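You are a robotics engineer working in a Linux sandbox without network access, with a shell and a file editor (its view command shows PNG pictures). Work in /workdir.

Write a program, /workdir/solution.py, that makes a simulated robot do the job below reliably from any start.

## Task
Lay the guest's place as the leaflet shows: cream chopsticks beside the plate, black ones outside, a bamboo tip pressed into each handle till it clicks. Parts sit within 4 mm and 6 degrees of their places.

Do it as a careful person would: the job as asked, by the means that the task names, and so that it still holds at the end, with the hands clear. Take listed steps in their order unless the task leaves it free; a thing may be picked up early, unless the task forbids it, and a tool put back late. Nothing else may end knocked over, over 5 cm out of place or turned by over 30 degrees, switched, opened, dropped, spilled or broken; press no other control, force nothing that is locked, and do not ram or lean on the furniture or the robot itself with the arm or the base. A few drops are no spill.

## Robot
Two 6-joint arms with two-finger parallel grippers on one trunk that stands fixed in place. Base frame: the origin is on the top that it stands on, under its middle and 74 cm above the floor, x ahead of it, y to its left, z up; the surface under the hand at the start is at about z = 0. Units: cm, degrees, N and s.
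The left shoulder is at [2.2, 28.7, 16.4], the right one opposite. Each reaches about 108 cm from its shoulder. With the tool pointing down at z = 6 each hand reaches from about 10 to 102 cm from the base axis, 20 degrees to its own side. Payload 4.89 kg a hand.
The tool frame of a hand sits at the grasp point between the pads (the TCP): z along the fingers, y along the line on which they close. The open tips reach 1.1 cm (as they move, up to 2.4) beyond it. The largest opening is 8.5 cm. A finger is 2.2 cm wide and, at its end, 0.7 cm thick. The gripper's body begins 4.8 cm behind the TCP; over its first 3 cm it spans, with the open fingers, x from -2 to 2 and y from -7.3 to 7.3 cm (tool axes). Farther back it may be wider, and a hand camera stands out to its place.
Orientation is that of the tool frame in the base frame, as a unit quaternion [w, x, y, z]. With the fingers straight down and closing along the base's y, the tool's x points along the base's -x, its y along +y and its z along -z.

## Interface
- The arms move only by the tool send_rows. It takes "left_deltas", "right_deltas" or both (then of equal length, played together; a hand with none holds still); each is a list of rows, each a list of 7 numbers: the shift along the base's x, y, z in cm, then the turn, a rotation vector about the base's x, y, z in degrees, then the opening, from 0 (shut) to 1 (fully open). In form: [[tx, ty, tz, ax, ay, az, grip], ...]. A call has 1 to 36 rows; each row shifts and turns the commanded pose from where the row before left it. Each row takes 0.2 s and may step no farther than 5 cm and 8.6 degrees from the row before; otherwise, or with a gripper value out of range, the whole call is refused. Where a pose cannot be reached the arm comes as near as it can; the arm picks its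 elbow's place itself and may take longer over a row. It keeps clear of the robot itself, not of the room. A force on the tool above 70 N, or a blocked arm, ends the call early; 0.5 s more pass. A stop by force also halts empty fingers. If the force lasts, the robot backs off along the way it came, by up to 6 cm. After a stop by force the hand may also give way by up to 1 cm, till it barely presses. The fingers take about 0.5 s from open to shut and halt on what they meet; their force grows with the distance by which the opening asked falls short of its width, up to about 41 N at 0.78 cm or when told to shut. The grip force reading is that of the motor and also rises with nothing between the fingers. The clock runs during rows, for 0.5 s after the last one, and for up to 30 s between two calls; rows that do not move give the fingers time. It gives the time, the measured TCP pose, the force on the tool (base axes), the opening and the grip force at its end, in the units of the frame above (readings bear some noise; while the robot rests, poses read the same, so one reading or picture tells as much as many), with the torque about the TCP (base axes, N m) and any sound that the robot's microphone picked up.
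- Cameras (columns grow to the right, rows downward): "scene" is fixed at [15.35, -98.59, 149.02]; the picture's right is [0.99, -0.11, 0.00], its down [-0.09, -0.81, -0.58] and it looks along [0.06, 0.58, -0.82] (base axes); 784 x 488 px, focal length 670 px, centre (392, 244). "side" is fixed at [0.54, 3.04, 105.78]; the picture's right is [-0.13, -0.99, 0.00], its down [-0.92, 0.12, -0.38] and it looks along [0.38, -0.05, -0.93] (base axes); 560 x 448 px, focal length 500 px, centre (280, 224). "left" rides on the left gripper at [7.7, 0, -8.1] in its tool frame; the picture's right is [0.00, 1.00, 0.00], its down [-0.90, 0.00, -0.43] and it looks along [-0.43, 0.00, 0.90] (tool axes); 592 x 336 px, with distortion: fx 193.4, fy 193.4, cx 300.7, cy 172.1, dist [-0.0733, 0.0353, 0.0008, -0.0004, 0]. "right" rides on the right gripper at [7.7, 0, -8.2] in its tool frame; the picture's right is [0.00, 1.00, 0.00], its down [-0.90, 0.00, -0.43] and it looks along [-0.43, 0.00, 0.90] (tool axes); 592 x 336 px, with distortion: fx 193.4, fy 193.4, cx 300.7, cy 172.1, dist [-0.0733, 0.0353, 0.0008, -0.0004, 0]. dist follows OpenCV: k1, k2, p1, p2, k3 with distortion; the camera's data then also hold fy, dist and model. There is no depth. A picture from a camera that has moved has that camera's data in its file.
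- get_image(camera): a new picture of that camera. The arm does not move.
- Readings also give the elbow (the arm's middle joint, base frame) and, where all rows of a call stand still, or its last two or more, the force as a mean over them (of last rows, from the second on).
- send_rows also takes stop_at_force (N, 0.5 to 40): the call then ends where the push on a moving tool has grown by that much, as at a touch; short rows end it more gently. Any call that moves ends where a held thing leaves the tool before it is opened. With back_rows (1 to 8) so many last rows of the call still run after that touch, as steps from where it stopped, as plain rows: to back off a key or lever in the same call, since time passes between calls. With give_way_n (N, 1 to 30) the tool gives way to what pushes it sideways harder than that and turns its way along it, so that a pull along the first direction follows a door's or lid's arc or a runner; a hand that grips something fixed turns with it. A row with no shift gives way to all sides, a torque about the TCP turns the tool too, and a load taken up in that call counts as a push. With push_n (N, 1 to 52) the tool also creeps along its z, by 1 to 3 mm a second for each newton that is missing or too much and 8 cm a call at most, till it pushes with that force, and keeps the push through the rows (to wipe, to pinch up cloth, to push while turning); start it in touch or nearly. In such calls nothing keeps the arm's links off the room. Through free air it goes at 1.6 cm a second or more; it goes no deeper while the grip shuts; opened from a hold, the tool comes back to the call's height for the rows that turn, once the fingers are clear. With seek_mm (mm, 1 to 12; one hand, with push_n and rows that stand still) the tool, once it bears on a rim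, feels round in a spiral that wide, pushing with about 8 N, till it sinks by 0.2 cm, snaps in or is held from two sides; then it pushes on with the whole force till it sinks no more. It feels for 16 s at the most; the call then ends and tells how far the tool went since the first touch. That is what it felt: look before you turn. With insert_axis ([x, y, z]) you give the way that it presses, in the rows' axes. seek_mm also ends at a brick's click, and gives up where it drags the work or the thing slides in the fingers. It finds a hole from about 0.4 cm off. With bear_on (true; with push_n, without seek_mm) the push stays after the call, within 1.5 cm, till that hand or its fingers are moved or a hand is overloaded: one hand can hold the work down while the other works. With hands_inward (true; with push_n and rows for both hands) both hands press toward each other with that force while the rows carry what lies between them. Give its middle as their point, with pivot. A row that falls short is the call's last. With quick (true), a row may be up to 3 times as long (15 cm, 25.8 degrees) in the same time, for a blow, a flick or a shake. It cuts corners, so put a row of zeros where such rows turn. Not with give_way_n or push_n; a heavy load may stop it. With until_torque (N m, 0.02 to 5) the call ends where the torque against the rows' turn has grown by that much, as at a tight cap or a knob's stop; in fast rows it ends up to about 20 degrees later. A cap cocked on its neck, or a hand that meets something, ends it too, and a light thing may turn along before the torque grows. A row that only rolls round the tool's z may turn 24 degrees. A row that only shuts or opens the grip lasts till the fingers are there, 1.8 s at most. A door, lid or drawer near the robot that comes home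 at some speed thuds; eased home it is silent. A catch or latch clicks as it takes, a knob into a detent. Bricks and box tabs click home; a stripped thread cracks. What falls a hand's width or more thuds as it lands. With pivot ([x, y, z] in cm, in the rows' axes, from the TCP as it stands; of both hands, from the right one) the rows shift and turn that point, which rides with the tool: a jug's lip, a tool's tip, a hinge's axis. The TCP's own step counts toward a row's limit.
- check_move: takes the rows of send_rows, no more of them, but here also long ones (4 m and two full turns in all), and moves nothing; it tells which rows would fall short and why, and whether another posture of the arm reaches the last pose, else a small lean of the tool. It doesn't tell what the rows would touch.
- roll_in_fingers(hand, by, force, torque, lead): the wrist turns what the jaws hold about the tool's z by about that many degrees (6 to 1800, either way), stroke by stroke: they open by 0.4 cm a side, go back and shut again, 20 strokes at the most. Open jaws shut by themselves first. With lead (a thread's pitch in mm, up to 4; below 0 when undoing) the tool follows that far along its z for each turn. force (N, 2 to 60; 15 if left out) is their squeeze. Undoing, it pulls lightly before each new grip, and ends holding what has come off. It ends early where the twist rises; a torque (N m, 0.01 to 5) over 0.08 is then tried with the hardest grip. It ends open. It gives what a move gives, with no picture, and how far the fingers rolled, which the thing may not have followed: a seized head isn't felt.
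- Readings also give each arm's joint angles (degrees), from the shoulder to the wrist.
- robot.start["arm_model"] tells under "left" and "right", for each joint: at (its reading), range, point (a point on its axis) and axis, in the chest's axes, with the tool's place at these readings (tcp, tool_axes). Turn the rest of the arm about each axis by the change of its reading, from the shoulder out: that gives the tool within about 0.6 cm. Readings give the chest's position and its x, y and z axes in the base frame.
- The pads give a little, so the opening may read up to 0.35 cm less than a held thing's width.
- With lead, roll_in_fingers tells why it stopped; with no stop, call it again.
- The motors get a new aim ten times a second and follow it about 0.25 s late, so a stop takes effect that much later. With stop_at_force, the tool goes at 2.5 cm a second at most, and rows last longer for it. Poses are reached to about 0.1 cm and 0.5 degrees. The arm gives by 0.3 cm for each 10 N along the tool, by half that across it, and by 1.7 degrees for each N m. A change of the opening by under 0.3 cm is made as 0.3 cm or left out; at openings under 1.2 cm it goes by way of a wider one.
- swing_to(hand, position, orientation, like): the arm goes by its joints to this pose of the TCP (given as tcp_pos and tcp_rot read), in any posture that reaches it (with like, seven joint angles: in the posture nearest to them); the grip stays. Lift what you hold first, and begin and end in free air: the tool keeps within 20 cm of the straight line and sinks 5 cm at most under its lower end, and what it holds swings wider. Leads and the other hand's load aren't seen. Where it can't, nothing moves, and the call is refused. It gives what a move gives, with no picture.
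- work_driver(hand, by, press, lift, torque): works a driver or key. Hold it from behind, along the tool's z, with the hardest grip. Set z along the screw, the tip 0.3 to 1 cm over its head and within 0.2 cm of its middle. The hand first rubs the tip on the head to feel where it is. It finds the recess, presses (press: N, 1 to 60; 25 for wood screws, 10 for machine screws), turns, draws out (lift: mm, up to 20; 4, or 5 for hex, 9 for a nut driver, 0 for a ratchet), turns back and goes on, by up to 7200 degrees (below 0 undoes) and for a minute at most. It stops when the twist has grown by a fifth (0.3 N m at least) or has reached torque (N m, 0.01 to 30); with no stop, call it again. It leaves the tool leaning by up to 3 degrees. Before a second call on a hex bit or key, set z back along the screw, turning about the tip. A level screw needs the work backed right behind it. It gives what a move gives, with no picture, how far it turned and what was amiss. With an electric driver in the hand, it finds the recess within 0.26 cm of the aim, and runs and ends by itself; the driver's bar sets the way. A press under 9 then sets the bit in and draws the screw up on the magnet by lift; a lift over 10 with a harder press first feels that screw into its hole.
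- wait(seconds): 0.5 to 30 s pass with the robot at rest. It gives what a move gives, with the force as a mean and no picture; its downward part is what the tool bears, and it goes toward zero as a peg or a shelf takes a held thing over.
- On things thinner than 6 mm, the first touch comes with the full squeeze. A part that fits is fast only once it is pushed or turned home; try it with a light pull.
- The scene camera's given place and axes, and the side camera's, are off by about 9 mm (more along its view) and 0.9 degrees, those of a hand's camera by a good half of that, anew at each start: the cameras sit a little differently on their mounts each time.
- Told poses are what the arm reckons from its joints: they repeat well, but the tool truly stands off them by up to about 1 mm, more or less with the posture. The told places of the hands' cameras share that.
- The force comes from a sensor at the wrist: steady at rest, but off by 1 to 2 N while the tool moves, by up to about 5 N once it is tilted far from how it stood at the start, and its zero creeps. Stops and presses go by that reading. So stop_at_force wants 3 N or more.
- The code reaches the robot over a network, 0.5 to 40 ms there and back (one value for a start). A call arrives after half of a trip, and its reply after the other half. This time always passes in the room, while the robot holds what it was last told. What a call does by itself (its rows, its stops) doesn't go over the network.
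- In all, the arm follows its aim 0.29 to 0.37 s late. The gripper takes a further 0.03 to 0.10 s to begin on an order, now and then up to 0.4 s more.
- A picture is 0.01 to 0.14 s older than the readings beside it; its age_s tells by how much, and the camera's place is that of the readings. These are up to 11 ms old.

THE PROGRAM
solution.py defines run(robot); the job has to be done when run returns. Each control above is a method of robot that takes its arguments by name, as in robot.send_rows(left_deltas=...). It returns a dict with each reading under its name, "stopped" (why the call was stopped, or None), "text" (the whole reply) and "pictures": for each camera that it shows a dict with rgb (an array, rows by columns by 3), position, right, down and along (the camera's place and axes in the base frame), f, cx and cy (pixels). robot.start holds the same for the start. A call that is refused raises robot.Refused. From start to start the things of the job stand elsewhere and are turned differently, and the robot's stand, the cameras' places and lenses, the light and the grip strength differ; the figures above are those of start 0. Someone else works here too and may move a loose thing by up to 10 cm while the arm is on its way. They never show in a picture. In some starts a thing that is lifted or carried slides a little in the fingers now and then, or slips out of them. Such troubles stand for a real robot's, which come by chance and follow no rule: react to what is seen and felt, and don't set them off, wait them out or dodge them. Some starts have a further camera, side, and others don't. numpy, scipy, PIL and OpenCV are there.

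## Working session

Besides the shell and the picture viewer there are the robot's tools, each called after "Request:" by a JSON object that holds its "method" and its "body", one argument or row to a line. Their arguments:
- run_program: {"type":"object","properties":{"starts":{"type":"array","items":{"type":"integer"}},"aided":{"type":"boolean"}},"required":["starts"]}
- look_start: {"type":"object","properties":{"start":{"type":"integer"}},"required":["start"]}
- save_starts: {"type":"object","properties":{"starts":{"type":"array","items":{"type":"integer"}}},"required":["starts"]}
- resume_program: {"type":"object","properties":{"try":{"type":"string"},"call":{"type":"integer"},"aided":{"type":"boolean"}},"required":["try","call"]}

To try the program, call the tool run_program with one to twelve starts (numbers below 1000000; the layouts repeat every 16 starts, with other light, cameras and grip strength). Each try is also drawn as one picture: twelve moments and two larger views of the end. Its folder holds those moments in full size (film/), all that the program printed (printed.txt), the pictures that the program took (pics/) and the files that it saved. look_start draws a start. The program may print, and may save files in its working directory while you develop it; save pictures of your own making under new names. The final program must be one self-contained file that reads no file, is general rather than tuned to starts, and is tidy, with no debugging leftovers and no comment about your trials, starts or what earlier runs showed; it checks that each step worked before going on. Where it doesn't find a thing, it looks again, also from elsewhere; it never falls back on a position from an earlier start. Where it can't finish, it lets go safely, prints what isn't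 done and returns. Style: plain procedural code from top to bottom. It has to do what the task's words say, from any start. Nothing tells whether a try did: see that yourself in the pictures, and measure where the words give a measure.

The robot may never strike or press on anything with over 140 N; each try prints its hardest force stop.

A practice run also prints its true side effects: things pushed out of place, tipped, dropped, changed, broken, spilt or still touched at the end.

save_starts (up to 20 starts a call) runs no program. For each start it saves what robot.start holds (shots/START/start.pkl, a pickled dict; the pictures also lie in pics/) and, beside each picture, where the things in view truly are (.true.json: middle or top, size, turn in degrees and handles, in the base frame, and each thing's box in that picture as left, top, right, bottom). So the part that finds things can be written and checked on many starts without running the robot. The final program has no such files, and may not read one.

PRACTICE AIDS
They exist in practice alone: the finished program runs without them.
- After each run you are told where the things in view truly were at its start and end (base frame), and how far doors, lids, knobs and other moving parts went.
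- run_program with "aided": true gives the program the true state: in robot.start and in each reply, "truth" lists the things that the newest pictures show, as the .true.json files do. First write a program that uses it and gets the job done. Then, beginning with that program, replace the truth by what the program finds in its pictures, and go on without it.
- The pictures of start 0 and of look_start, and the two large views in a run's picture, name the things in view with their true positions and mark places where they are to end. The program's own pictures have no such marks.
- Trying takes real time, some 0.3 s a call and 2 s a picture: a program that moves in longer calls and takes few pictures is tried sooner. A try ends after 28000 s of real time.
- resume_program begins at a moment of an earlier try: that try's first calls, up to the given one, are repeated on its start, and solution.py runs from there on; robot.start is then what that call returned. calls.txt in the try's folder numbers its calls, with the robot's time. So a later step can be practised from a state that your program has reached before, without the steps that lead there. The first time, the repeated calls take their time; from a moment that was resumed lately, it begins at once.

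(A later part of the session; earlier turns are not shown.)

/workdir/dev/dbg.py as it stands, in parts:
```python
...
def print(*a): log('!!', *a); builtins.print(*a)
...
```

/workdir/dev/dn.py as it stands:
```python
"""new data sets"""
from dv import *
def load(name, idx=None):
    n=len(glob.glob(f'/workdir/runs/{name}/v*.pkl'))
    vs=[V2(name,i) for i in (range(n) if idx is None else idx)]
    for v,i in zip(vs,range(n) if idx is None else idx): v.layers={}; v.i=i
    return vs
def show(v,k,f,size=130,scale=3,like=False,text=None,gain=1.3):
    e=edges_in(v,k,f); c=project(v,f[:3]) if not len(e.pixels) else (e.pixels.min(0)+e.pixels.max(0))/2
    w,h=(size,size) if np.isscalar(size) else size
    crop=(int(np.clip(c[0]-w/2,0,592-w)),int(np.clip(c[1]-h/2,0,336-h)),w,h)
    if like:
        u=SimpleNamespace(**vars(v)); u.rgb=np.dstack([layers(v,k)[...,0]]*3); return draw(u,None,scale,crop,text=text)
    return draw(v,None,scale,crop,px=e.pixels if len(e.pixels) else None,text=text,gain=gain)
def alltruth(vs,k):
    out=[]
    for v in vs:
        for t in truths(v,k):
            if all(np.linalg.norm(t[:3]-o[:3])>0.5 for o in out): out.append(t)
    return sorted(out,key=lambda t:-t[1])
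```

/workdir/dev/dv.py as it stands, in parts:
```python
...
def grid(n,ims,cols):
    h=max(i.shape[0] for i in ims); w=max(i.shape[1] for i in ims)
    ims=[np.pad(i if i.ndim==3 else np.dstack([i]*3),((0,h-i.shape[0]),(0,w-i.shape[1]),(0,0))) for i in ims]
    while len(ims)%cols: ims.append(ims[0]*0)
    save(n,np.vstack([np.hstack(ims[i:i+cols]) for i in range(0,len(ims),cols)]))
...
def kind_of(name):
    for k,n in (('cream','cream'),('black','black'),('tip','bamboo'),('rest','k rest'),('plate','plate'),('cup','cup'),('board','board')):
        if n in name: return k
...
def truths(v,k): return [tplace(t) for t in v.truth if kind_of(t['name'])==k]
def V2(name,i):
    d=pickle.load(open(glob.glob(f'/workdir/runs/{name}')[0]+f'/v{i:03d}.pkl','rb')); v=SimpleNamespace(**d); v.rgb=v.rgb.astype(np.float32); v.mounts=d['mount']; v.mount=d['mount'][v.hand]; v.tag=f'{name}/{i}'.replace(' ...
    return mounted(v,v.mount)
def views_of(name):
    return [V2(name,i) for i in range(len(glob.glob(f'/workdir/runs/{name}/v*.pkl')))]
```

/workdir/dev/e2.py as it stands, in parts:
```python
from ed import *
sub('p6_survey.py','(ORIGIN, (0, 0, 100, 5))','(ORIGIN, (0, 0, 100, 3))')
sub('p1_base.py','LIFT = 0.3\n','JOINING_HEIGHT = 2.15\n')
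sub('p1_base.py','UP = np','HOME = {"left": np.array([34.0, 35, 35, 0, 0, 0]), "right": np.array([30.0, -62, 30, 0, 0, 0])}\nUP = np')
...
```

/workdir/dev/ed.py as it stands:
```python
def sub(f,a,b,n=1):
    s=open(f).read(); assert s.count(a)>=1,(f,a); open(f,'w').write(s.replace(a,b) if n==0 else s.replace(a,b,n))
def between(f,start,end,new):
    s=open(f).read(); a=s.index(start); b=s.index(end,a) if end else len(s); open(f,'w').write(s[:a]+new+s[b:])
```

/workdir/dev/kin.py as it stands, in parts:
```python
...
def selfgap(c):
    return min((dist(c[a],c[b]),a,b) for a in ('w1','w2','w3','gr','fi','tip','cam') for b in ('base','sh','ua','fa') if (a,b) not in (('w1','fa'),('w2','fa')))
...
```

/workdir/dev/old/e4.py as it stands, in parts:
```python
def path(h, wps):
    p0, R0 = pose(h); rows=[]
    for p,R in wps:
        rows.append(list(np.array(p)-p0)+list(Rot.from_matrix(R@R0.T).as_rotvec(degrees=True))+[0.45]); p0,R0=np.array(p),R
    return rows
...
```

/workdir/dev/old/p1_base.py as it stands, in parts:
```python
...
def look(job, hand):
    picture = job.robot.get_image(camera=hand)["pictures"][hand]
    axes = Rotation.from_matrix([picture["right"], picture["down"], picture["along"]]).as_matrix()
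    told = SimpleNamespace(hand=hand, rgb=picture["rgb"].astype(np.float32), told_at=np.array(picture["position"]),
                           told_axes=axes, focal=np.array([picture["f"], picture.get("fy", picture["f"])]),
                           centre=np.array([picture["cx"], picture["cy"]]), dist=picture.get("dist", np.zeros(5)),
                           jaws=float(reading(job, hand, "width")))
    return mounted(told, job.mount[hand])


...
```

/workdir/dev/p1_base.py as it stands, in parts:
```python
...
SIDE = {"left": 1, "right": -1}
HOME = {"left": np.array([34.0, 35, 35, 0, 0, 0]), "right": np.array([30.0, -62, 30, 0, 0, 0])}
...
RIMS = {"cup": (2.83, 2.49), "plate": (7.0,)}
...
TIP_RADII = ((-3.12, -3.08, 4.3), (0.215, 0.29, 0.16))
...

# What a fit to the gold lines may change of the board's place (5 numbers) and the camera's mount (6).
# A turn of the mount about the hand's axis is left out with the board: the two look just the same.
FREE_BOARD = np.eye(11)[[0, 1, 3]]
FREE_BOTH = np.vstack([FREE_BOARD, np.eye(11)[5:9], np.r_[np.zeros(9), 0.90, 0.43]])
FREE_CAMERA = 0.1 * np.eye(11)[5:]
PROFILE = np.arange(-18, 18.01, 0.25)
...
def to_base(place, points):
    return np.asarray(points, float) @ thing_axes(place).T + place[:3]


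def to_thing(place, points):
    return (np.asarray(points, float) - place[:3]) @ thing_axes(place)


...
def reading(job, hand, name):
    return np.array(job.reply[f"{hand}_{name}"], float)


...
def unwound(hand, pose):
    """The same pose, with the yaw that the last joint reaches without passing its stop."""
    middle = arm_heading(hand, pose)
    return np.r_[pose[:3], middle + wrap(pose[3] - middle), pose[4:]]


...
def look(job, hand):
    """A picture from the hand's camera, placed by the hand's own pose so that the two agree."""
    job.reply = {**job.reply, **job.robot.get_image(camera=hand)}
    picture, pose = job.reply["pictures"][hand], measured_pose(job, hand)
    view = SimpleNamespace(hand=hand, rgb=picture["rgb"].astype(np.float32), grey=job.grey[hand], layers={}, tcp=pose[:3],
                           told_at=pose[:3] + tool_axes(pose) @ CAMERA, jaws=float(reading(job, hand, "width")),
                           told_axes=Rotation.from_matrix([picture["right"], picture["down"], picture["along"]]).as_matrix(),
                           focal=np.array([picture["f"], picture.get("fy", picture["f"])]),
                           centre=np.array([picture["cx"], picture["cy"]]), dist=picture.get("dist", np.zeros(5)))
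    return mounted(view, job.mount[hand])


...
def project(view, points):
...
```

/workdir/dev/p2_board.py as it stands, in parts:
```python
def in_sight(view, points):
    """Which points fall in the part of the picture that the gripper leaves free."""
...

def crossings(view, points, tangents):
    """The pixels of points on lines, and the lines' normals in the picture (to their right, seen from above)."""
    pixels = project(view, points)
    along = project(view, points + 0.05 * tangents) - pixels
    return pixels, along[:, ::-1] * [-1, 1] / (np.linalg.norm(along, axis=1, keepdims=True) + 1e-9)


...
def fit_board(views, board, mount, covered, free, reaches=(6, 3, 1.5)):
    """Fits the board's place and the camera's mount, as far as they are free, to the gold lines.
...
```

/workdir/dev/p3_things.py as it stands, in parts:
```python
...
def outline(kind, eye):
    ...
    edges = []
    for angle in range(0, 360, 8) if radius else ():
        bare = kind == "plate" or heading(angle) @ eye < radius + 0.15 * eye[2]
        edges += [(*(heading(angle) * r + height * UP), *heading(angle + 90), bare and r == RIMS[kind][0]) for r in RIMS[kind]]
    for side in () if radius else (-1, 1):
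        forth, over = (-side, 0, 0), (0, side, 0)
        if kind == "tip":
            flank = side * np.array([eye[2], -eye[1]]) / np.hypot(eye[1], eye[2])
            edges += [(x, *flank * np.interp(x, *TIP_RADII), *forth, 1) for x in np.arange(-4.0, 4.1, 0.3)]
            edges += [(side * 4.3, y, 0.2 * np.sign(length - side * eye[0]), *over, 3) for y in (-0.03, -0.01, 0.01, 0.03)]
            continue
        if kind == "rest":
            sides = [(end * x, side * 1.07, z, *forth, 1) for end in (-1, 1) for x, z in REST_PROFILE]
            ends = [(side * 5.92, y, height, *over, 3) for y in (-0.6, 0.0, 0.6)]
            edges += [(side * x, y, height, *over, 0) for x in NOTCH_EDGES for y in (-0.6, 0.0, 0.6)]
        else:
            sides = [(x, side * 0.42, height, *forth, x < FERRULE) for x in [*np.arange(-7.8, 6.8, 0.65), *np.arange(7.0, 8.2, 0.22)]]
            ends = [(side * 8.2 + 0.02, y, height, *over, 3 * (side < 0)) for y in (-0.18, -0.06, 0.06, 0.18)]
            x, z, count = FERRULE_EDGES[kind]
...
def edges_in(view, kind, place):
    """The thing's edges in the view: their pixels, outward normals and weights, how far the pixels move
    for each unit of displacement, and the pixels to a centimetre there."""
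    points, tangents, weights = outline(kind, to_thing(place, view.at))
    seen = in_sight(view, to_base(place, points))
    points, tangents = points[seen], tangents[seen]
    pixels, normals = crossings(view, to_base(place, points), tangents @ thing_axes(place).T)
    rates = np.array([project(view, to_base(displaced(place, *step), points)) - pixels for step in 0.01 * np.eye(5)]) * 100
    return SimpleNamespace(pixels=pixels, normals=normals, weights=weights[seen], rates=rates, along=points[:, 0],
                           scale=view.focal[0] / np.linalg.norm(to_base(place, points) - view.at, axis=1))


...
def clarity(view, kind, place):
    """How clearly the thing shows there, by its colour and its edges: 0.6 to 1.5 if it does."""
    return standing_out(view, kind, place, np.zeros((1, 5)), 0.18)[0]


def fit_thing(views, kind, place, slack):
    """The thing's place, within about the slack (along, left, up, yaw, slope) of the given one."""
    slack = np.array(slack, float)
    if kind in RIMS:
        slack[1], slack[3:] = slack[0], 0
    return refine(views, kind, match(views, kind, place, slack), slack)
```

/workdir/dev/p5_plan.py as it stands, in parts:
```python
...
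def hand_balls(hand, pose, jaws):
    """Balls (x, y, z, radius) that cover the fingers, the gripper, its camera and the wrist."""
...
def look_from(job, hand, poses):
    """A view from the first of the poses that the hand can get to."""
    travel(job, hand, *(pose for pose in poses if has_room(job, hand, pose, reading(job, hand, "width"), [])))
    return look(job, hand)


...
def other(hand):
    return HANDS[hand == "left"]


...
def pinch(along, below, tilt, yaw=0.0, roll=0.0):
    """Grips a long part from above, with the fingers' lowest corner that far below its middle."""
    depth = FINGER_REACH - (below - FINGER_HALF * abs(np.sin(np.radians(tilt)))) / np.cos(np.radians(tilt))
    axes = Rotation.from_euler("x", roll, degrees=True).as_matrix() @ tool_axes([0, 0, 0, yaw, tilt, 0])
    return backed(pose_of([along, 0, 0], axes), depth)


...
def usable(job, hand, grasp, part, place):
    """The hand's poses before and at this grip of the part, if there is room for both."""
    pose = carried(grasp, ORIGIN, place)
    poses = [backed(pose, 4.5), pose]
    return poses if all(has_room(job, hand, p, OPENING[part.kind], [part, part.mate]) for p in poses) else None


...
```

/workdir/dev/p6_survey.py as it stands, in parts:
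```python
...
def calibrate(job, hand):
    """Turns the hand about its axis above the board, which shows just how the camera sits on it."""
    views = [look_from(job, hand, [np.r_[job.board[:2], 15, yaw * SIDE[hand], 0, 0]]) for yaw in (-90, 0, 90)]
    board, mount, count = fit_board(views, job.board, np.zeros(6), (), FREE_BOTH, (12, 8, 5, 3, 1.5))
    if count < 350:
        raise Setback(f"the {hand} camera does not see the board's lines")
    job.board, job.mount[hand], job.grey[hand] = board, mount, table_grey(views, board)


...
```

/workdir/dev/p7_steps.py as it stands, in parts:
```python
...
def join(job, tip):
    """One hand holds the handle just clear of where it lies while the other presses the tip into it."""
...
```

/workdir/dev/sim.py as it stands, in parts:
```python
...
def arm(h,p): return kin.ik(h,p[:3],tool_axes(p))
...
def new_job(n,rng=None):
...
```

```bash
cd /workdir/dev; python3 - <<'E'
from ed import *
sub('p1_base.py',"""# What a fit to the gold lines may change of the board's place (5 numbers) and the camera's mount (6).
# A turn of the mount about the hand's axis is left out with the board: the two look just the same.
FREE_BOARD = np.eye(11)[[0, 1, 3]]
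FREE_BOTH = np.vstack([FREE_BOARD, np.eye(11)[5:9], np.r_[np.zeros(9), 0.90, 0.43]])
""","""# What a fit to the gold lines may change of the board's place (5 numbers) and the camera's mount (6).
FREE_BOARD = np.eye(11)[[0, 1, 3]]
FREE_BOTH = np.vstack([FREE_BOARD, np.eye(11)[5:]])
""")
sub('p6_survey.py','''    """Turns the hand about its axis above the board, which shows just how the camera sits on it."""
    views = [look_from(job, hand, [np.r_[job.board[:2], 15, yaw * SIDE[hand], 0, 0]]) for yaw in (-90, 0, 90)]
''','''    """Turns and shifts the hand above the board, which shows just how the camera sits on it."""
    views = [look_from(job, hand, [np.r_[job.board[0], job.board[1] + out * SIDE[hand], 15, yaw * SIDE[hand], 0, 0]])
             for out, yaw in ((0, -90), (-11, 0), (11, 0), (0, 90))]
''')
sub('p1_base.py',"""centre=np.array([picture["cx"], picture["cy"]]), dist=picture.get("dist", np.zeros(5)))""",
"""centre=np.array([picture["cx"], picture["cy"]]), dist=picture.get("dist", np.zeros(5)),
                           screen=hand_balls(other(hand), job.aim[other(hand)], reading(job, other(hand), "width")))""")
sub('p2_board.py','''def crossings(view, points, tangents):''','''def screened(view, points):
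    """Which points the other hand hides."""
    rays, balls = points - view.at, view.screen[:, :3] - view.at
    share = np.clip(rays @ balls.T / np.sum(rays ** 2, 1, keepdims=True), 0, 1)
    return np.any(np.linalg.norm(share[..., None] * rays[:, None] - balls, axis=2) < view.screen[:, 3] + 0.3, axis=1)


def crossings(view, points, tangents):''')
sub('p3_things.py',"    seen = in_sight(view, to_base(place, points))\n","    seen = in_sight(view, to_base(place, points)) & ~screened(view, to_base(place, points))\n")
sub('dv.py',"""v.tag=f'{name}/{i}'.replace('_start','s')
""","""v.tag=f'{name}/{i}'.replace('_start','s')
    if not hasattr(v,'screen'): v.screen=np.array([[0,0,-99,1.0]])
""")
E
cat > t29.py <<'E'
from dn import *
out=[]; ims=[]
for d in sorted(glob.glob('/workdir/runs/02[34]_*')):
    name=os.path.basename(d); vs=load(name); prev=None
    for v in vs:
        if v.by[0]!='join': continue
        a=[u for u in vs[:v.i] if u.by[0]=='look_from_aside'][-1]
        first=[u for u in vs[:v.i] if u.by[0]=='take' and u.hand==v.hand][-1]
        est=v.load[v.hand][2]; t=min(truths(v,'tip'),key=lambda t:np.linalg.norm(t[:3]-est[:3]))
        raw=[x for x in v.truth if 'bamboo' in x['name'] and np.linalg.norm(np.array(x['centre'])-t[:3])<0.01][0]
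        if v.i-first.i>3: continue
        a.screen=hand_balls(v.hand,v.pose,0.55)
        b,_,n=fit_board([v],v.board,v.mount,v.covered,FREE_BOARD)
        for u in (v,a): fit_board([u],b,u.mount,v.covered,FREE_CAMERA)
        f=fit_thing([v,a],'tip',est,(1.5,0.3,1.0,0,7))
        peg=lambda p: to_base(p,[-4.3,0,0])[2]
        tp=(peg(t)+raw['foot_top_z'][0]+0.25)/2
        out.append([peg(est)-tp,peg(f)-tp,est[2]-t[2],f[2]-t[2],est[4]-t[4],f[4]-t[4],to_thing(t,est[:3])[0],to_thing(t,f[:3])[0],clarity(a,'tip',f)])
        if len(ims)<16 and len(out)%2: ims.append(show(a,'tip',f,(60,70),3))
out=np.array(out); print(len(out)); print('cols: peg dead, peg fit, z dead, z fit, slope dead, slope fit, along dead, along fit, clar'); print(np.median(out,0)); print(1.48*np.median(np.abs(out-np.median(out,0)),0)); print(out[np.argsort(-np.abs(out[:,1]))[:6]])
grid('a',ims,8)
E
python3 t29.py
```

```text
46
cols: peg dead, peg fit, z dead, z fit, slope dead, slope fit, along dead, along fit, clar
[ 0.02  0.27 -0.05  0.08  0.17 -1.37 -0.03 -0.04  1.51]
[0.07 0.06 0.07 0.05 0.46 0.93 0.05 0.07 0.12]
[[ 0.02  0.36  0.    0.15  0.04 -2.54  0.03  0.03  1.4 ]
 [ 0.11  0.35  0.03  0.13 -0.06 -1.85 -0.05 -0.02  1.61]
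 [ 0.06  0.34 -0.01  0.1   0.07 -2.11 -0.    0.01  1.59]
 [ 0.03  0.33 -0.04  0.13  0.05 -1.7   0.05  0.03  1.57]
 [ 0.03  0.32 -0.11  0.05 -0.17 -2.02  0.03  0.02  1.5 ]
 [-0.09  0.32 -0.16  0.07  0.07 -2.35 -0.02 -0.03  1.59]]
```

View /workdir/view/a.png

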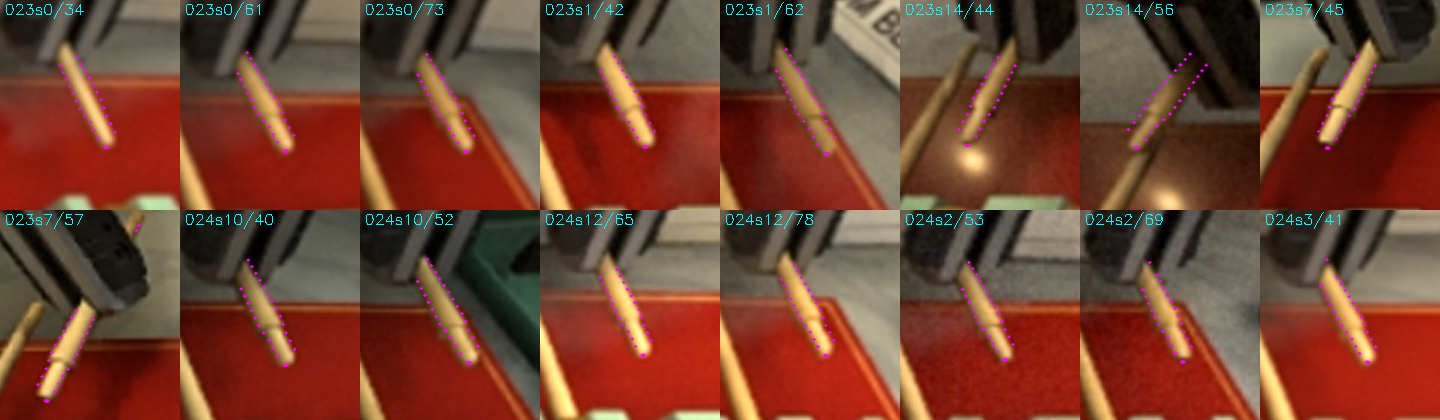

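```bash
cd /workdir/dev; python3 - <<'E'
from ed import *
sub('p3_things.py',"""            edges += [(side * 4.3, y, 0.2 * np.sign(length - side * eye[0]), *over, 3) for y in (-0.03, -0.01, 0.01, 0.03)]
""","""            cap = np.array([side * (length - 0.2), 0, 0])
            across = np.cross(eye - cap, cap) / np.linalg.norm(np.cross(eye - cap, cap))
            out = np.cross(across, eye - cap) / np.linalg.norm(eye - cap)
            edges += [(*cap + 0.2 * out + y * across, *across, 3) for y in (-0.03, -0.01, 0.01, 0.03)]
""")
E
python3 t29.py
```

```text
46
cols: peg dead, peg fit, z dead, z fit, slope dead, slope fit, along dead, along fit, clar
[ 0.02  0.21 -0.05  0.12  0.17 -0.43 -0.03 -0.03  1.54]
[0.07 0.06 0.07 0.05 0.46 0.87 0.05 0.06 0.09]
[[-1.51 -0.9  -1.29 -0.57  4.02  5.36  0.14  0.1   0.24]
 [ 0.11  0.31  0.03  0.16 -0.06 -0.97 -0.05 -0.01  1.62]
 [ 0.06  0.3  -0.01  0.14  0.07 -1.06 -0.    0.02  1.57]
 [ 0.03  0.28 -0.04  0.16  0.05 -0.61  0.05  0.03  1.58]
 [ 0.02  0.28  0.    0.18  0.04 -0.92  0.03  0.04  1.32]
 [-0.11  0.27 -0.2   0.18 -0.73 -0.72  0.02 -0.01  0.87]]
```

```bash
cd /workdir/dev; cat > t30.py <<'E'
from dn import *
P=[];Q=[]; ims=[]
for d in sorted(glob.glob('/workdir/runs/02[34]_*')):
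    name=os.path.basename(d); vs=load(name); prev=None
    for v in vs:
        if v.by[0]!='join': continue
        a=[u for u in vs[:v.i] if u.by[0]=='look_from_aside'][-1]
        first=[u for u in vs[:v.i] if u.by[0]=='take' and u.hand==v.hand][-1]
        est=v.load[v.hand][2]
        if v.i-first.i>3: continue
        b,_,n=fit_board([v],v.board,v.mount,v.covered,FREE_BOARD)
        for u in (v,a): fit_board([u],b,u.mount,v.covered,FREE_CAMERA)
        f=fit_thing([v],'tip',est,(0.5,0.3,0,0,0)); eye=to_thing(f,a.at); fl=np.array([0,-eye[2]*np.sign(eye[1]),abs(eye[1])]); fl/=np.linalg.norm(fl)
        x,s=np.meshgrid(np.arange(-5,-1,0.02),np.arange(0.8,-0.8,-0.02))
        im=cv2.remap(a.rgb,project(a,to_base(f,x[...,None]*[1,0,0]+s[...,None]*fl)).astype(np.float32),None,cv2.INTER_CUBIC)
        P.append(im); Q.append(eye)
        if len(P)%4==0: im=np.clip(im*1.2,0,255).astype(np.uint8); im[40,::4]=(0,255,255); ims.append(im)
m=np.mean(P,0); print(np.median(Q,0)); print(np.round(m[::4,130:160,1].mean(1))); m=np.clip(m*1.2,0,255).astype(np.uint8); m[40,::4]=(0,255,255)
grid('a',[cv2.resize(i,None,fx=2,fy=2) for i in [m]+ims],4)
E
python3 t30.py
```

```text
[-14.8   12.59  13.17]
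[ 76.  74.  71.  69.  72.  88. 118. 136. 133. 120. 102.  82.  59.  44.  37.  34.  31.  29.  28.  27.]
```

View /workdir/view/a.png

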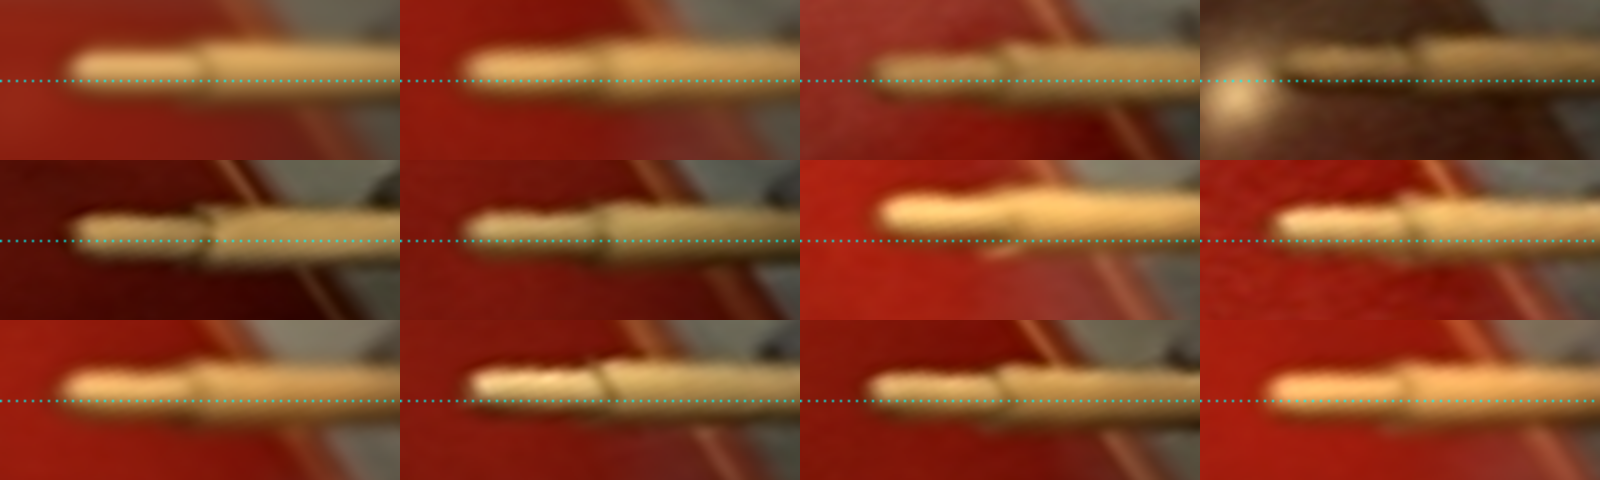

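```bash
cd /workdir/dev; python3 - <<'E'
from ed import *
sub('p3_things.py',"""            edges += [(x, *flank * np.interp(x, *TIP_RADII), *forth, 1) for x in np.arange(-4.0, 4.1, 0.3)]
""","""            shade = [0, 0.16 * abs(flank[1])]  # its dark underside makes it look higher from aside
            edges += [(x, *flank * np.interp(x, *TIP_RADII) + shade, *forth, 1) for x in np.arange(-4.0, 4.1, 0.3)]
""")
E
sed -i 's/(1.5,0.3,1.0,0,7)/(2.0,0.3,1.6,0,10)/' t29.py; python3 t29.py; awk '/== join tip 4/{c++} c==1' ../runs/023_start14/log.txt | grep -v miss | head -24 | cut -c1-200
```

```text
46
cols: peg dead, peg fit, z dead, z fit, slope dead, slope fit, along dead, along fit, clar
[ 0.02  0.12 -0.05  0.04  0.17  0.14 -0.03 -0.04  1.5 ]
[0.07 0.05 0.07 0.04 0.46 0.71 0.05 0.07 0.13]
[[-0.18 -0.25  0.04  0.07  7.83  9.29 -0.02  0.05  1.41]
 [ 0.02  0.23  0.    0.1   0.04 -1.36  0.03  0.06  1.35]
 [ 0.11  0.19  0.03  0.1  -0.06 -0.1  -0.05 -0.01  1.61]
 [-1.51  0.18 -1.29 -0.06  4.02 -2.08  0.14  0.11  0.98]
 [ 0.06  0.17 -0.01  0.07  0.07 -0.41 -0.    0.02  1.63]
 [ 0.03  0.16 -0.01  0.06  0.96  0.09  0.06  0.03  1.58]]
== join tip 4 [ 47.25 -41.09   2.     0.07   0.  ] t 497.7
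   unreach ['plan_joining', 'join'] {'right': array([  22.,   13.,    5., -178.,   15.,   19.]), 'left': array([ 37.,  11.,   6., 176., -12.,   0.])} right hand would fall short: row 2 (row 2: the arm
   unreach ['plan_joining', 'join'] {'right': array([  22.,   13.,    5., -178.,   15.,   19.]), 'left': array([ 37.,  11.,   6., 176., -24.,   0.])} right hand would fall short: row 2 (row 2: the arm
   unreach ['plan_joining', 'join'] {'right': array([  22.,   13.,    5., -178.,   15.,   19.]), 'left': array([37., 11.,  6., -4., 26., -0.])} right hand would fall short: row 2 (row 2: the arm would
   unreach ['plan_joining', 'join'] {'right': array([  22.,   13.,    5., -178.,   15.,   19.]), 'left': array([ 39.,  11.,   6., 176., -29.,   0.])} right hand would fall short: row 2 (row 2: the arm
   plan ((12.7, -2.1999999999999993, 1.04, 90, 4.1), 'right', array([ 0.62,  0.  ,  1.53,  0.  , 10.  ,  0.  ]), array([-2.8 ,  0.  ,  2.11,  0.  , -8.  ,  0.  ]))
  [v055 right take join call 323]
     sight tip moved [ 0.03  0.04  0.   -0.56  0.  ] err [ 0.07  0.06  0.   -0.49  0.  ] clar [1.09]
     feel right ['take'] asked 3.99 went 4.05 aside [ 0.09  0.1  -0.02] False [0.3 0.9 1.4]
   unreach ['look_from_aside', 'join'] {'left': array([ 25.,  -1.,   9., 175., -10.,   0.])} left hand would fall short: row 3, 4, 5 (row 3: the arm would meet the other arm; short by 1.2 cm and 5.0 d
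   unreach ['look_from_aside', 'join'] {'left': array([ 29.,  -1.,   9., 175., -10.,   0.])} left hand would fall short: row 4, 5 (row 4: the arm would meet the other arm; short by 10.2 cm and 45.0 de
   unreach ['look_from_aside', 'join'] {'left': array([ 35.,  24.,   9., 175., -10.,   0.])} left hand would fall short: row 5 (row 5: joint 6 at its end (1 is at the shoulder); short by 1.1 cm and 1.
   unreach ['look_from_aside', 'join'] {'left': array([ 33.,  -2.,   9., 175., -10.,   0.])} left hand would fall short: row 4, 5 (row 4: the arm would meet the other arm; short by 4.7 cm and 20.0 deg
  [v056 left look_from_aside join call 339]
  [v057 left take join call 342]
     sight black moved [-0.27  0.02  0.   -0.07  0.  ] err [-0.19 -0.01  0.04 -0.59  0.1 ] clar [1.03]
     feel left ['take'] asked 4.02 went 4.06 aside [-0.02 -0.    0.  ] False [-1.7  0.   1. ]
  [v058 right join call 347]
     sight tip moved [-0.02  0.15  0.7   0.    1.17] err [ 0.07  0.02 -0.59 -0.38  5.19] clar [1.24 0.2 ]
     sight black moved [0.26 0.1  0.   0.08 0.  ] err [ 0.05  0.07  0.02 -0.52  0.1 ] clar [1.63]
     feel right ['press_home'] asked 2.60 went 2.62 aside [-0.01 -0.07 -0.03] False [-0.4  0.1  0.5]
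     feel right ['press_home'] asked 4.42 went 4.31 aside [-0.    0.   -0.06] False [0.6 0.7 0.8]
  [v059 left set_down join call 351]
     sight black moved [-0.   -0.03  0.   -0.54  0.  ] err [ 0.04  0.05  0.02 -1.06  0.1 ] clar [0.79]
```

```bash
cd /workdir/runs; grep -E "== lay chop|unreach|plan |Setback|stock chop" 024_start12/log.txt | head -44 | cut -c1-220 | awk '!/unreach/ || n++%3==0'; cat ../dev/sim.py
```

```text
   stock chopstick rest [19.77 43.79  1.4  88.79  0.  ] False [-0.09 -0.03  0.   -0.21  0.  ]
== lay chopstick rest [19.77 43.79  1.4  88.79  0.  ] t 66.3
   unreach ['plan_carry', 'carry'] {'right': array([ 38., -10.,  13., -90.,  25.,   0.])} right hand would fall short: row 2, 3 (row 2: the arm would meet the other arm; short by 7.3 cm and 0.0 degree
   unreach ['plan_carry', 'carry'] {'right': array([ 38., -13.,  13., -90.,  25.,   0.])} right hand would fall short: row 2 (row 2: the arm would meet the robot's body; short by 0.3 cm and 0.0 degree
   unreach ['plan_carry', 'carry'] {'right': array([38.,  4., 13., 90., 25.,  0.])} right hand would fall short: row 2 (row 2: the arm would meet the robot's body; short by 0.3 cm and 0.0 degree
   unreach ['plan_carry', 'carry'] {'right': array([38., -3., 14., 90.,  8.,  0.])} right hand would fall short: row 2, 3, 4 (row 2: the arm would meet the other arm; short by 9.2 cm and 0.0 deg
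!! Setback: no hand can take the chopstick rest.
   stock chopstick rest [19.75 43.82  1.4  88.75  0.  ] False [-0.12 -0.05  0.   -0.25  0.  ]
== lay chopstick rest [19.75 43.82  1.4  88.75  0.  ] t 141.6
   unreach ['plan_carry', 'carry'] {'right': array([38.,  0., 13., 89., 25.,  0.])} right hand would fall short: row 2, 3 (row 2: the arm would meet the other arm; short by 7.5 cm and 0.0 degree
   unreach ['plan_carry', 'carry'] {'right': array([ 38.,  -9.,  13., -91.,  33.,   0.])} right hand would fall short: row 2, 3 (row 2: the arm would meet the other arm; short by 9.0 cm and 0.0 degree
   unreach ['plan_carry', 'carry'] {'right': array([ 38.,  -7.,  14., -91.,   8.,   0.])} right hand would fall short: row 2, 3 (row 2: the arm would meet the other arm; short by 9.4 cm and 0.0 degree
!! Setback: no hand can take the chopstick rest.
   stock chopstick rest [19.84 43.77  1.4  88.71  0.  ] False [-0.08  0.04  0.   -0.29  0.  ]
== lay chopstick rest [19.84 43.77  1.4  88.71  0.  ] t 188.0
   unreach ['plan_carry', 'carry'] {'right': array([ 38.,  -7.,  13., -91.,  25.,   0.])} right hand would fall short: row 2, 3 (row 2: the arm would meet the other arm; short by 9.5 cm and 0.0 degree
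   unreach ['plan_carry', 'carry'] {'right': array([ 38.,  -9.,  13., -91.,  33.,   0.])} right hand would fall short: row 2, 3 (row 2: the arm would meet the other arm; short by 8.5 cm and 0.0 degree
   plan ('right', array([ -4.28,   0.  ,   2.32, 180.  ,  25.  ,   0.  ]), 0)
   plan ('right', array([0.3 , 0.  , 2.11, 0.  , 8.  , 0.  ]), 0)
   plan ('right', array([0.3 , 0.  , 2.11, 0.  , 8.  , 0.  ]), 0)
   plan ('right', array([0.3 , 0.  , 2.11, 0.  , 8.  , 0.  ]), 0)
   plan ('right', array([0.3 , 0.  , 2.11, 0.  , 8.  , 0.  ]), 0)
   plan ((3.7, -2.1999999999999993, 1.04, 90, 4.1), 'right', array([ 0.94,  0.  ,  1.61,  0.  , 20.  ,  0.  ]), array([-2.8 ,  0.  ,  2.11,  0.  , -8.  ,  0.  ]))
   plan ((6.3, -2.1999999999999993, 1.04, 90, 4.1), 'right', array([ 0.94,  0.  ,  1.61,  0.  , 20.  ,  0.  ]), array([-2.8 ,  0.  ,  2.11,  0.  , -8.  ,  0.  ]))
   unreach ['look_from_aside', 'join'] {'left': array([ 38., -16.,   9.,  -0., -10.,   0.])} left hand would fall short: row 1, 2 (row 1: the arm would meet the other arm; short by 14.4 cm and 2.0 degree
"""planner-only dry run over the layouts"""
from dv import *
import dv, kin, traceback, multiprocessing as mp
G=vars(dv); L=pickle.load(open('layouts.pkl','rb'))
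def arm(h,p): return kin.ik(h,p[:3],tool_axes(p))
def ok(job,h,p,others):
    r=arm(h,p)
    if r is None or kin.selfgap(r[1])[0]<0.3: return False
    return others is None or kin.gap(r[1],others[1])[0]>0.5
def reachable(job,**paths):
    at=dict(job.aim)
    for h,path in paths.items():
        o=arm(other(h),at[other(h)])
        for p in path:
            p=unwound(h,p)
            for k in (0.25,0.5,0.75,1):
                if not ok(job,h,at[h]+(p-at[h])*k,o): return False
            at[h]=p
    return True
def go(job,h,*poses,**o):
    if not reachable(job,**{h:poses}): job.notes.append(f'go? {h} {sys._getframe(1).f_code.co_name} {poses[-1].round()}')
    job.aim[h]=unwound(h,poses[-1]); job.moves+=1
def feel(job,h,shift,force,step=0.1):
    if sys._getframe(1).f_code.co_name=='set_down': shift=shift+0.7*UP
    job.aim[h]=moved(job.aim[h],shift); job.reply['text']='snap'; return False
def set_jaws(job,h,w): job.grip[h]=w/JAWS
def reading(job,h,n):
    if n=='width': return GRIPPED[job.load[h].part.kind] if job.load[h] else job.grip[h]*JAWS
    return np.zeros(3)
G.update(reachable=reachable,go=go,feel=feel,set_jaws=set_jaws,reading=reading,measured_pose=lambda job,h:job.aim[h].copy(),
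  look=lambda job,h:SimpleNamespace(hand=h),sight=lambda v,k,p,s:p.copy(),sight_board=lambda *a:None,fit_board=lambda *a:None,clarity=lambda *a:1,facing=lambda *a:1)
def new_job(n,rng=None):
    T=L[n if n<16 else (1,7,14,2,6,10)[n%6]]; job=SimpleNamespace(reply={'text':''},parts=list_parts(),covered=set(),aim={'left':np.array([38.,14,35,0,0,0]),'right':np.array([38.,-30,35,0,0,0])},grip=dict.fromkeys(HANDS,1.0),load=dict.fromkeys(HANDS),mount=dict.fromkeys(HANDS),notes=[],moves=0,cleared=set())
    job.board=[tplace(t) for t in T if kind_of(t['name'])=='board'][0]
    if n>=16:
        rng=np.random.default_rng(n); job.board[0]=rng.uniform(29.5,33); job.board[1]+=rng.uniform(-1,1); job.board[3]=(n*37)%360-180
    lf=[t for t in T if 'leaflet' in t['name']][0]; yaw=lf['yaw']+90
    foot=np.r_[(np.array(lf['centre'])-FOOT*heading(yaw))[:2],0,yaw,0]; foot[:3]+=heading(yaw+90)*(job.board[1]-foot[1])
    G['find_leaflet']=lambda v,b:foot; note_fixtures(job,None)
    for k in SHAPES:
        ps=sorted((tplace(t) for t in T if kind_of(t['name'])==k),key=lambda p:np.hypot(*(p-job.board)[:2]))
        for part,p in zip([q for q in job.parts if q.kind==k],ps): part.place=np.r_[p[:4],0]
    return job
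FOOT=9.4
def one(n):
    job=new_job(n); out=[]
    for name in ('plan_carry','plan_joining'):
        f=PL[name]
        def w(job,part,*a,f=f):
            R=r=f(job,part,*a); s=''
            if part.kind=='tip': s='' if r[0] is part.mate.goal else '*%.0f'%(r[0][3]+job.board[3]); r=r[1:]
            out.append(f'{part.kind[0]}{r[0][0].upper()}{[np.allclose(g,r[1]) for g in grasps(part.kind)].index(True)}'+(f'/{r[2][4]:.0f}' if np.ndim(r[2]) else '')+s); return R
        G[name]=w
    try:
        for part in job.parts:
            (G['join'] if part.kind=='tip' else G['lay'])(job,part); part.done=True
        let_go(job); park(job,'right'); set_jaws(job,'left',JAWS)
        for part in job.parts:
            if part.kind!='tip': inspect(job,'left',part,1)
        for h in HANDS: park(job,h)
    except Setback as e: out.append(f'FAIL {part.name}: {e} '+' '.join(f.name for f in traceback.extract_tb(e.__traceback__)))
    return f'{n} h{wrap(job.board[3]+90):.0f}: '+' '.join(out)+' '+str(job.notes[:3])
PL={k:G[k] for k in ('plan_carry','plan_joining')}
if __name__=='__main__':
    with mp.Pool(2) as p:
        for r in p.imap(one,[int(a) for a in sys.argv[1:]] or range(16)): print(r)
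```

```bash
cd /workdir/dev; cat kin.py; python3 - <<'E'
from dv import *
L=pickle.load(open('layouts.pkl','rb'))
for k in ('rest','cup','plate'):
    print(k,[tuple(np.round([t['centre'][0],t['centre'][1]]).astype(int).tolist()) for n in range(16) for t in L[n] if kind_of(t['name'])==k])
E
```

```text
import numpy as np
from scipy.spatial.transform import Rotation as Rot
DOWN = np.array([[-1., 0, 0], [0, 1, 0], [0, 0, -1]])
def rz(a): c,s=np.cos(np.radians(a)),np.sin(np.radians(a)); return np.array([[c,-s,0],[s,c,0],[0,0,1]])
def ry(a): c,s=np.cos(np.radians(a)),np.sin(np.radians(a)); return np.array([[c,0,s],[0,1,0],[-s,0,c]])
def rx(a): c,s=np.cos(np.radians(a)),np.sin(np.radians(a)); return np.array([[1,0,0],[0,c,-s],[0,s,c]])
def ori(yaw,tilt=0,lean=0): return rz(yaw)@ry(tilt)@rx(lean)@DOWN
def ik(h,p,R,flip=1):
    """mirror the left arm onto the right one; returns joints & capsules"""
    M=np.diag([1,-1,1]) if h=='left' else np.eye(3)
    p=M@np.array(p,float); X,Z=M@R[:,0],M@R[:,2]; Y=M@R[:,1]
    b=np.array([6,-42,16.4]); w3=p-24.2*Z; d=w3-b; r=np.hypot(d[0],d[1])
    if r<13.4: return None
    q1=np.arctan2(d[1],d[0])-np.arcsin(13.4/r)
    e=np.array([np.cos(q1),np.sin(q1),0]); n=np.array([-e[1],e[0],0]); k=np.array([0,0,1.])
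    a=np.cross(Z,n); a=flip*a/np.linalg.norm(a)
    w2=w3-10*a; w1=w2-12.7*n
    u,v=(w1-b)@e,(w1-b)[2]; L=np.hypot(u,v)
    c=(L*L-42.5**2-39.2**2)/(2*42.5*39.2)
    if abs(c)>1: return None
    q3=np.arccos(c); q2=np.arctan2(u,v)-np.arctan2(39.2*np.sin(q3),42.5+39.2*np.cos(q3))
    sh=b+13.8*n; el=sh+42.5*(np.sin(q2)*e+np.cos(q2)*k); ef=el-13.1*n
    pitch=np.degrees(np.arctan2(a@e,a[2]))
    q4=(np.degrees(q2+q3)+90-pitch+66)%360-66
    q5=flip*np.degrees(np.arccos(np.clip(Z@n,-1,1)))
    q6=np.degrees(np.arctan2(np.cross(-a,X)@Z,-a@X))
    cam=p+7.7*X-8.1*Z
    caps={'base':(b-16.4*k,b+2*k,6.3),'sh':(b+3.8*n,b+15.8*n,6),'ua':(sh,el,5),'el':(ef+2*n,ef+14*n,5.5),'fa':(ef,w1,3.8),
      'w1':(w1-2*n,w1+12*n,4),'w2':(w2-a,w3+a,4),'w3':(w3-2*Z,w3+8*Z,4),'gr':(w3+8*Z,p-8.5*Z,4),
      'fi':(p-6*Z-4*Y,p-6*Z+4*Y,2.5),'tip':(p-5*Z,p+1*Z,1.6),'cam':(cam-1.5*Z-1*Y,cam-1.5*Z+1*Y,2.5)}
    caps={k_:(M@a_,M@b_,r_) for k_,(a_,b_,r_) in caps.items()}
    return np.array([np.degrees(q1),np.degrees(q2),np.degrees(q3),q4,q5,q6]),caps
T=np.linspace(0,1,15)[:,None]
def dist(c1,c2):
    P=c1[0]+T*(c1[1]-c1[0]); d=c2[1]-c2[0]; t=np.clip((P-c2[0])@d/(d@d),0,1)
    return np.linalg.norm(P-c2[0]-t[:,None]*d,axis=1).min()-c1[2]-c2[2]
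def selfgap(c):
    return min((dist(c[a],c[b]),a,b) for a in ('w1','w2','w3','gr','fi','tip','cam') for b in ('base','sh','ua','fa') if (a,b) not in (('w1','fa'),('w2','fa')))
def gap(c,d): return min((dist(c[a],d[b]),a,b) for a in c for b in d)
if __name__=='__main__':
    np.set_printoptions(precision=1,suppress=True)
    print(ik('left',[54.28,14.41,26.26],ori(0))[0],[15.8, 7.6, 94.3, 101.9, 90.0, 15.9])
    print(ik('right',[37.99,-32.78,7.73],ori(90,-45))[0],[-37.9, -6.8, 143.6, 104.6, 56.1, -137.9])
    print(ik('left',[26.95, 42.94, 6.41],ori(180,-10))[0],[-34.5, -30.4, 153.4, 114.8, 95.5, 145.9])
    import re
    for l in open('../runs/006_start12/printed.txt').readlines()[1:]:
        x,y,h,yaw,tilt=l.split()[:5]
        if h=='left' and float(x)>23:
            r=ik(h,[float(x),float(y),3.5],ori(float(yaw),float(tilt)))
            print(x,y,yaw,tilt,re.findall(r'row \d: .*? cm',l), r and (r[0][2].round(),selfgap(r[1])))
rest [(26, 43), (28, 39), (25, 45), (24, 40), (24, 42), (20, 37), (26, 42), (26, 46), (24, 43), (24, 48), (25, 35), (24, 41), (20, 44), (20, 39), (26, 36), (23, 43)]
cup [(30, 32), (32, 28), (31, 34), (30, 30), (28, 31), (26, 26), (31, 31), (30, 35), (29, 32), (27, 37), (29, 24), (30, 31), (24, 33), (25, 28), (31, 26), (27, 32)]
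plate [(43, 39), (45, 34), (42, 42), (41, 39), (41, 39), (38, 35), (43, 39), (43, 42), (41, 40), (40, 44), (42, 32), (41, 40), (37, 40), (37, 36), (43, 34), (40, 38)]
```

```bash
cd /workdir/dev; cat > t31.py <<'E'
from sim import *
job=new_job(12); rest=job.parts[0]
for p in job.parts[1:]:
    if p.kind in RIMS: p.place=None
cand=[(0,25),(3.2,25),(-3.2,25),(3.2,33),(-3.2,33),(0,8),(-3.2,45),(3.2,-25),(3.2,-40)]
def good(h,a,t,yaw,roll,place):
    g=pinch(a*(1 if yaw==0 else -1),0.35,t,yaw,roll); ps=usable(job,h,g,rest,place)
    if not ps: return False
    o=arm(other(h),np.array([40.,10,55,0,0,0]) if h=='right' else HOME['right'])
    for p in ps:
        r=arm(h,unwound(h,p))
        if r is None or kin.selfgap(r[1])[0]<1 or kin.gap(r[1],o[1])[0]<1.5 or r[0][2]>158: return False
        if min(min(c[0][2],c[1][2])-c[2] for k,c in r[1].items() if k in('w1','w2','fa','cam'))<2: return False
    return True
cand=[(a,t) for a,t in ((0,25),(3.2,25),(-3.2,25),(3.2,33),(0,8),(3.2,45),(-3.2,-25))]
print(cand)
for y in (36,40,44,48,52,56):
    row=[]
    for x in (14,17,20,23,26,30):
        place=np.array([x,y,1.4,-90,0.]); s=''
        for h in ('right','left'):
            s+=''.join(str(i) if any(good(h,a,t,yaw,0,place) for yaw in (0,180)) else '.' for i,(a,t) in enumerate(cand))+('/' if h=='right' else '')
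        row.append(s)
    print(y,'  '.join(row))
E
python3 t31.py
```

```text
[(0, 25), (3.2, 25), (-3.2, 25), (3.2, 33), (0, 8), (3.2, 45), (-3.2, -25)]
36 ...3..6/...3.5.  01.3..6/...3.5.  0123456/...3.5.  0123456/.1.3.56  0123456/01.3.56  0123456/0123456
40 ......./.....5.  .1.3.56/.....5.  01.3456/.....5.  0123456/.....5.  0123456/...3.5.  0123456/0123.56
44 ......./.......  .....5./.......  .1.3.56/.......  0123456/.......  0123456/.....5.  0123456/.1.3456
48 ......./.......  ......./.......  ..2.45./.......  0123456/.......  0123456/.......  0123456/....45.
52 ......./.......  ......./.......  0....../.......  01.3.56/.......  01.3.56/.......  01.3.56/.......
56 ......./.......  ......./.......  .1.3..6/.......  .1.3.56/.......  .1.3.56/.......  .1.3.56/.......
```

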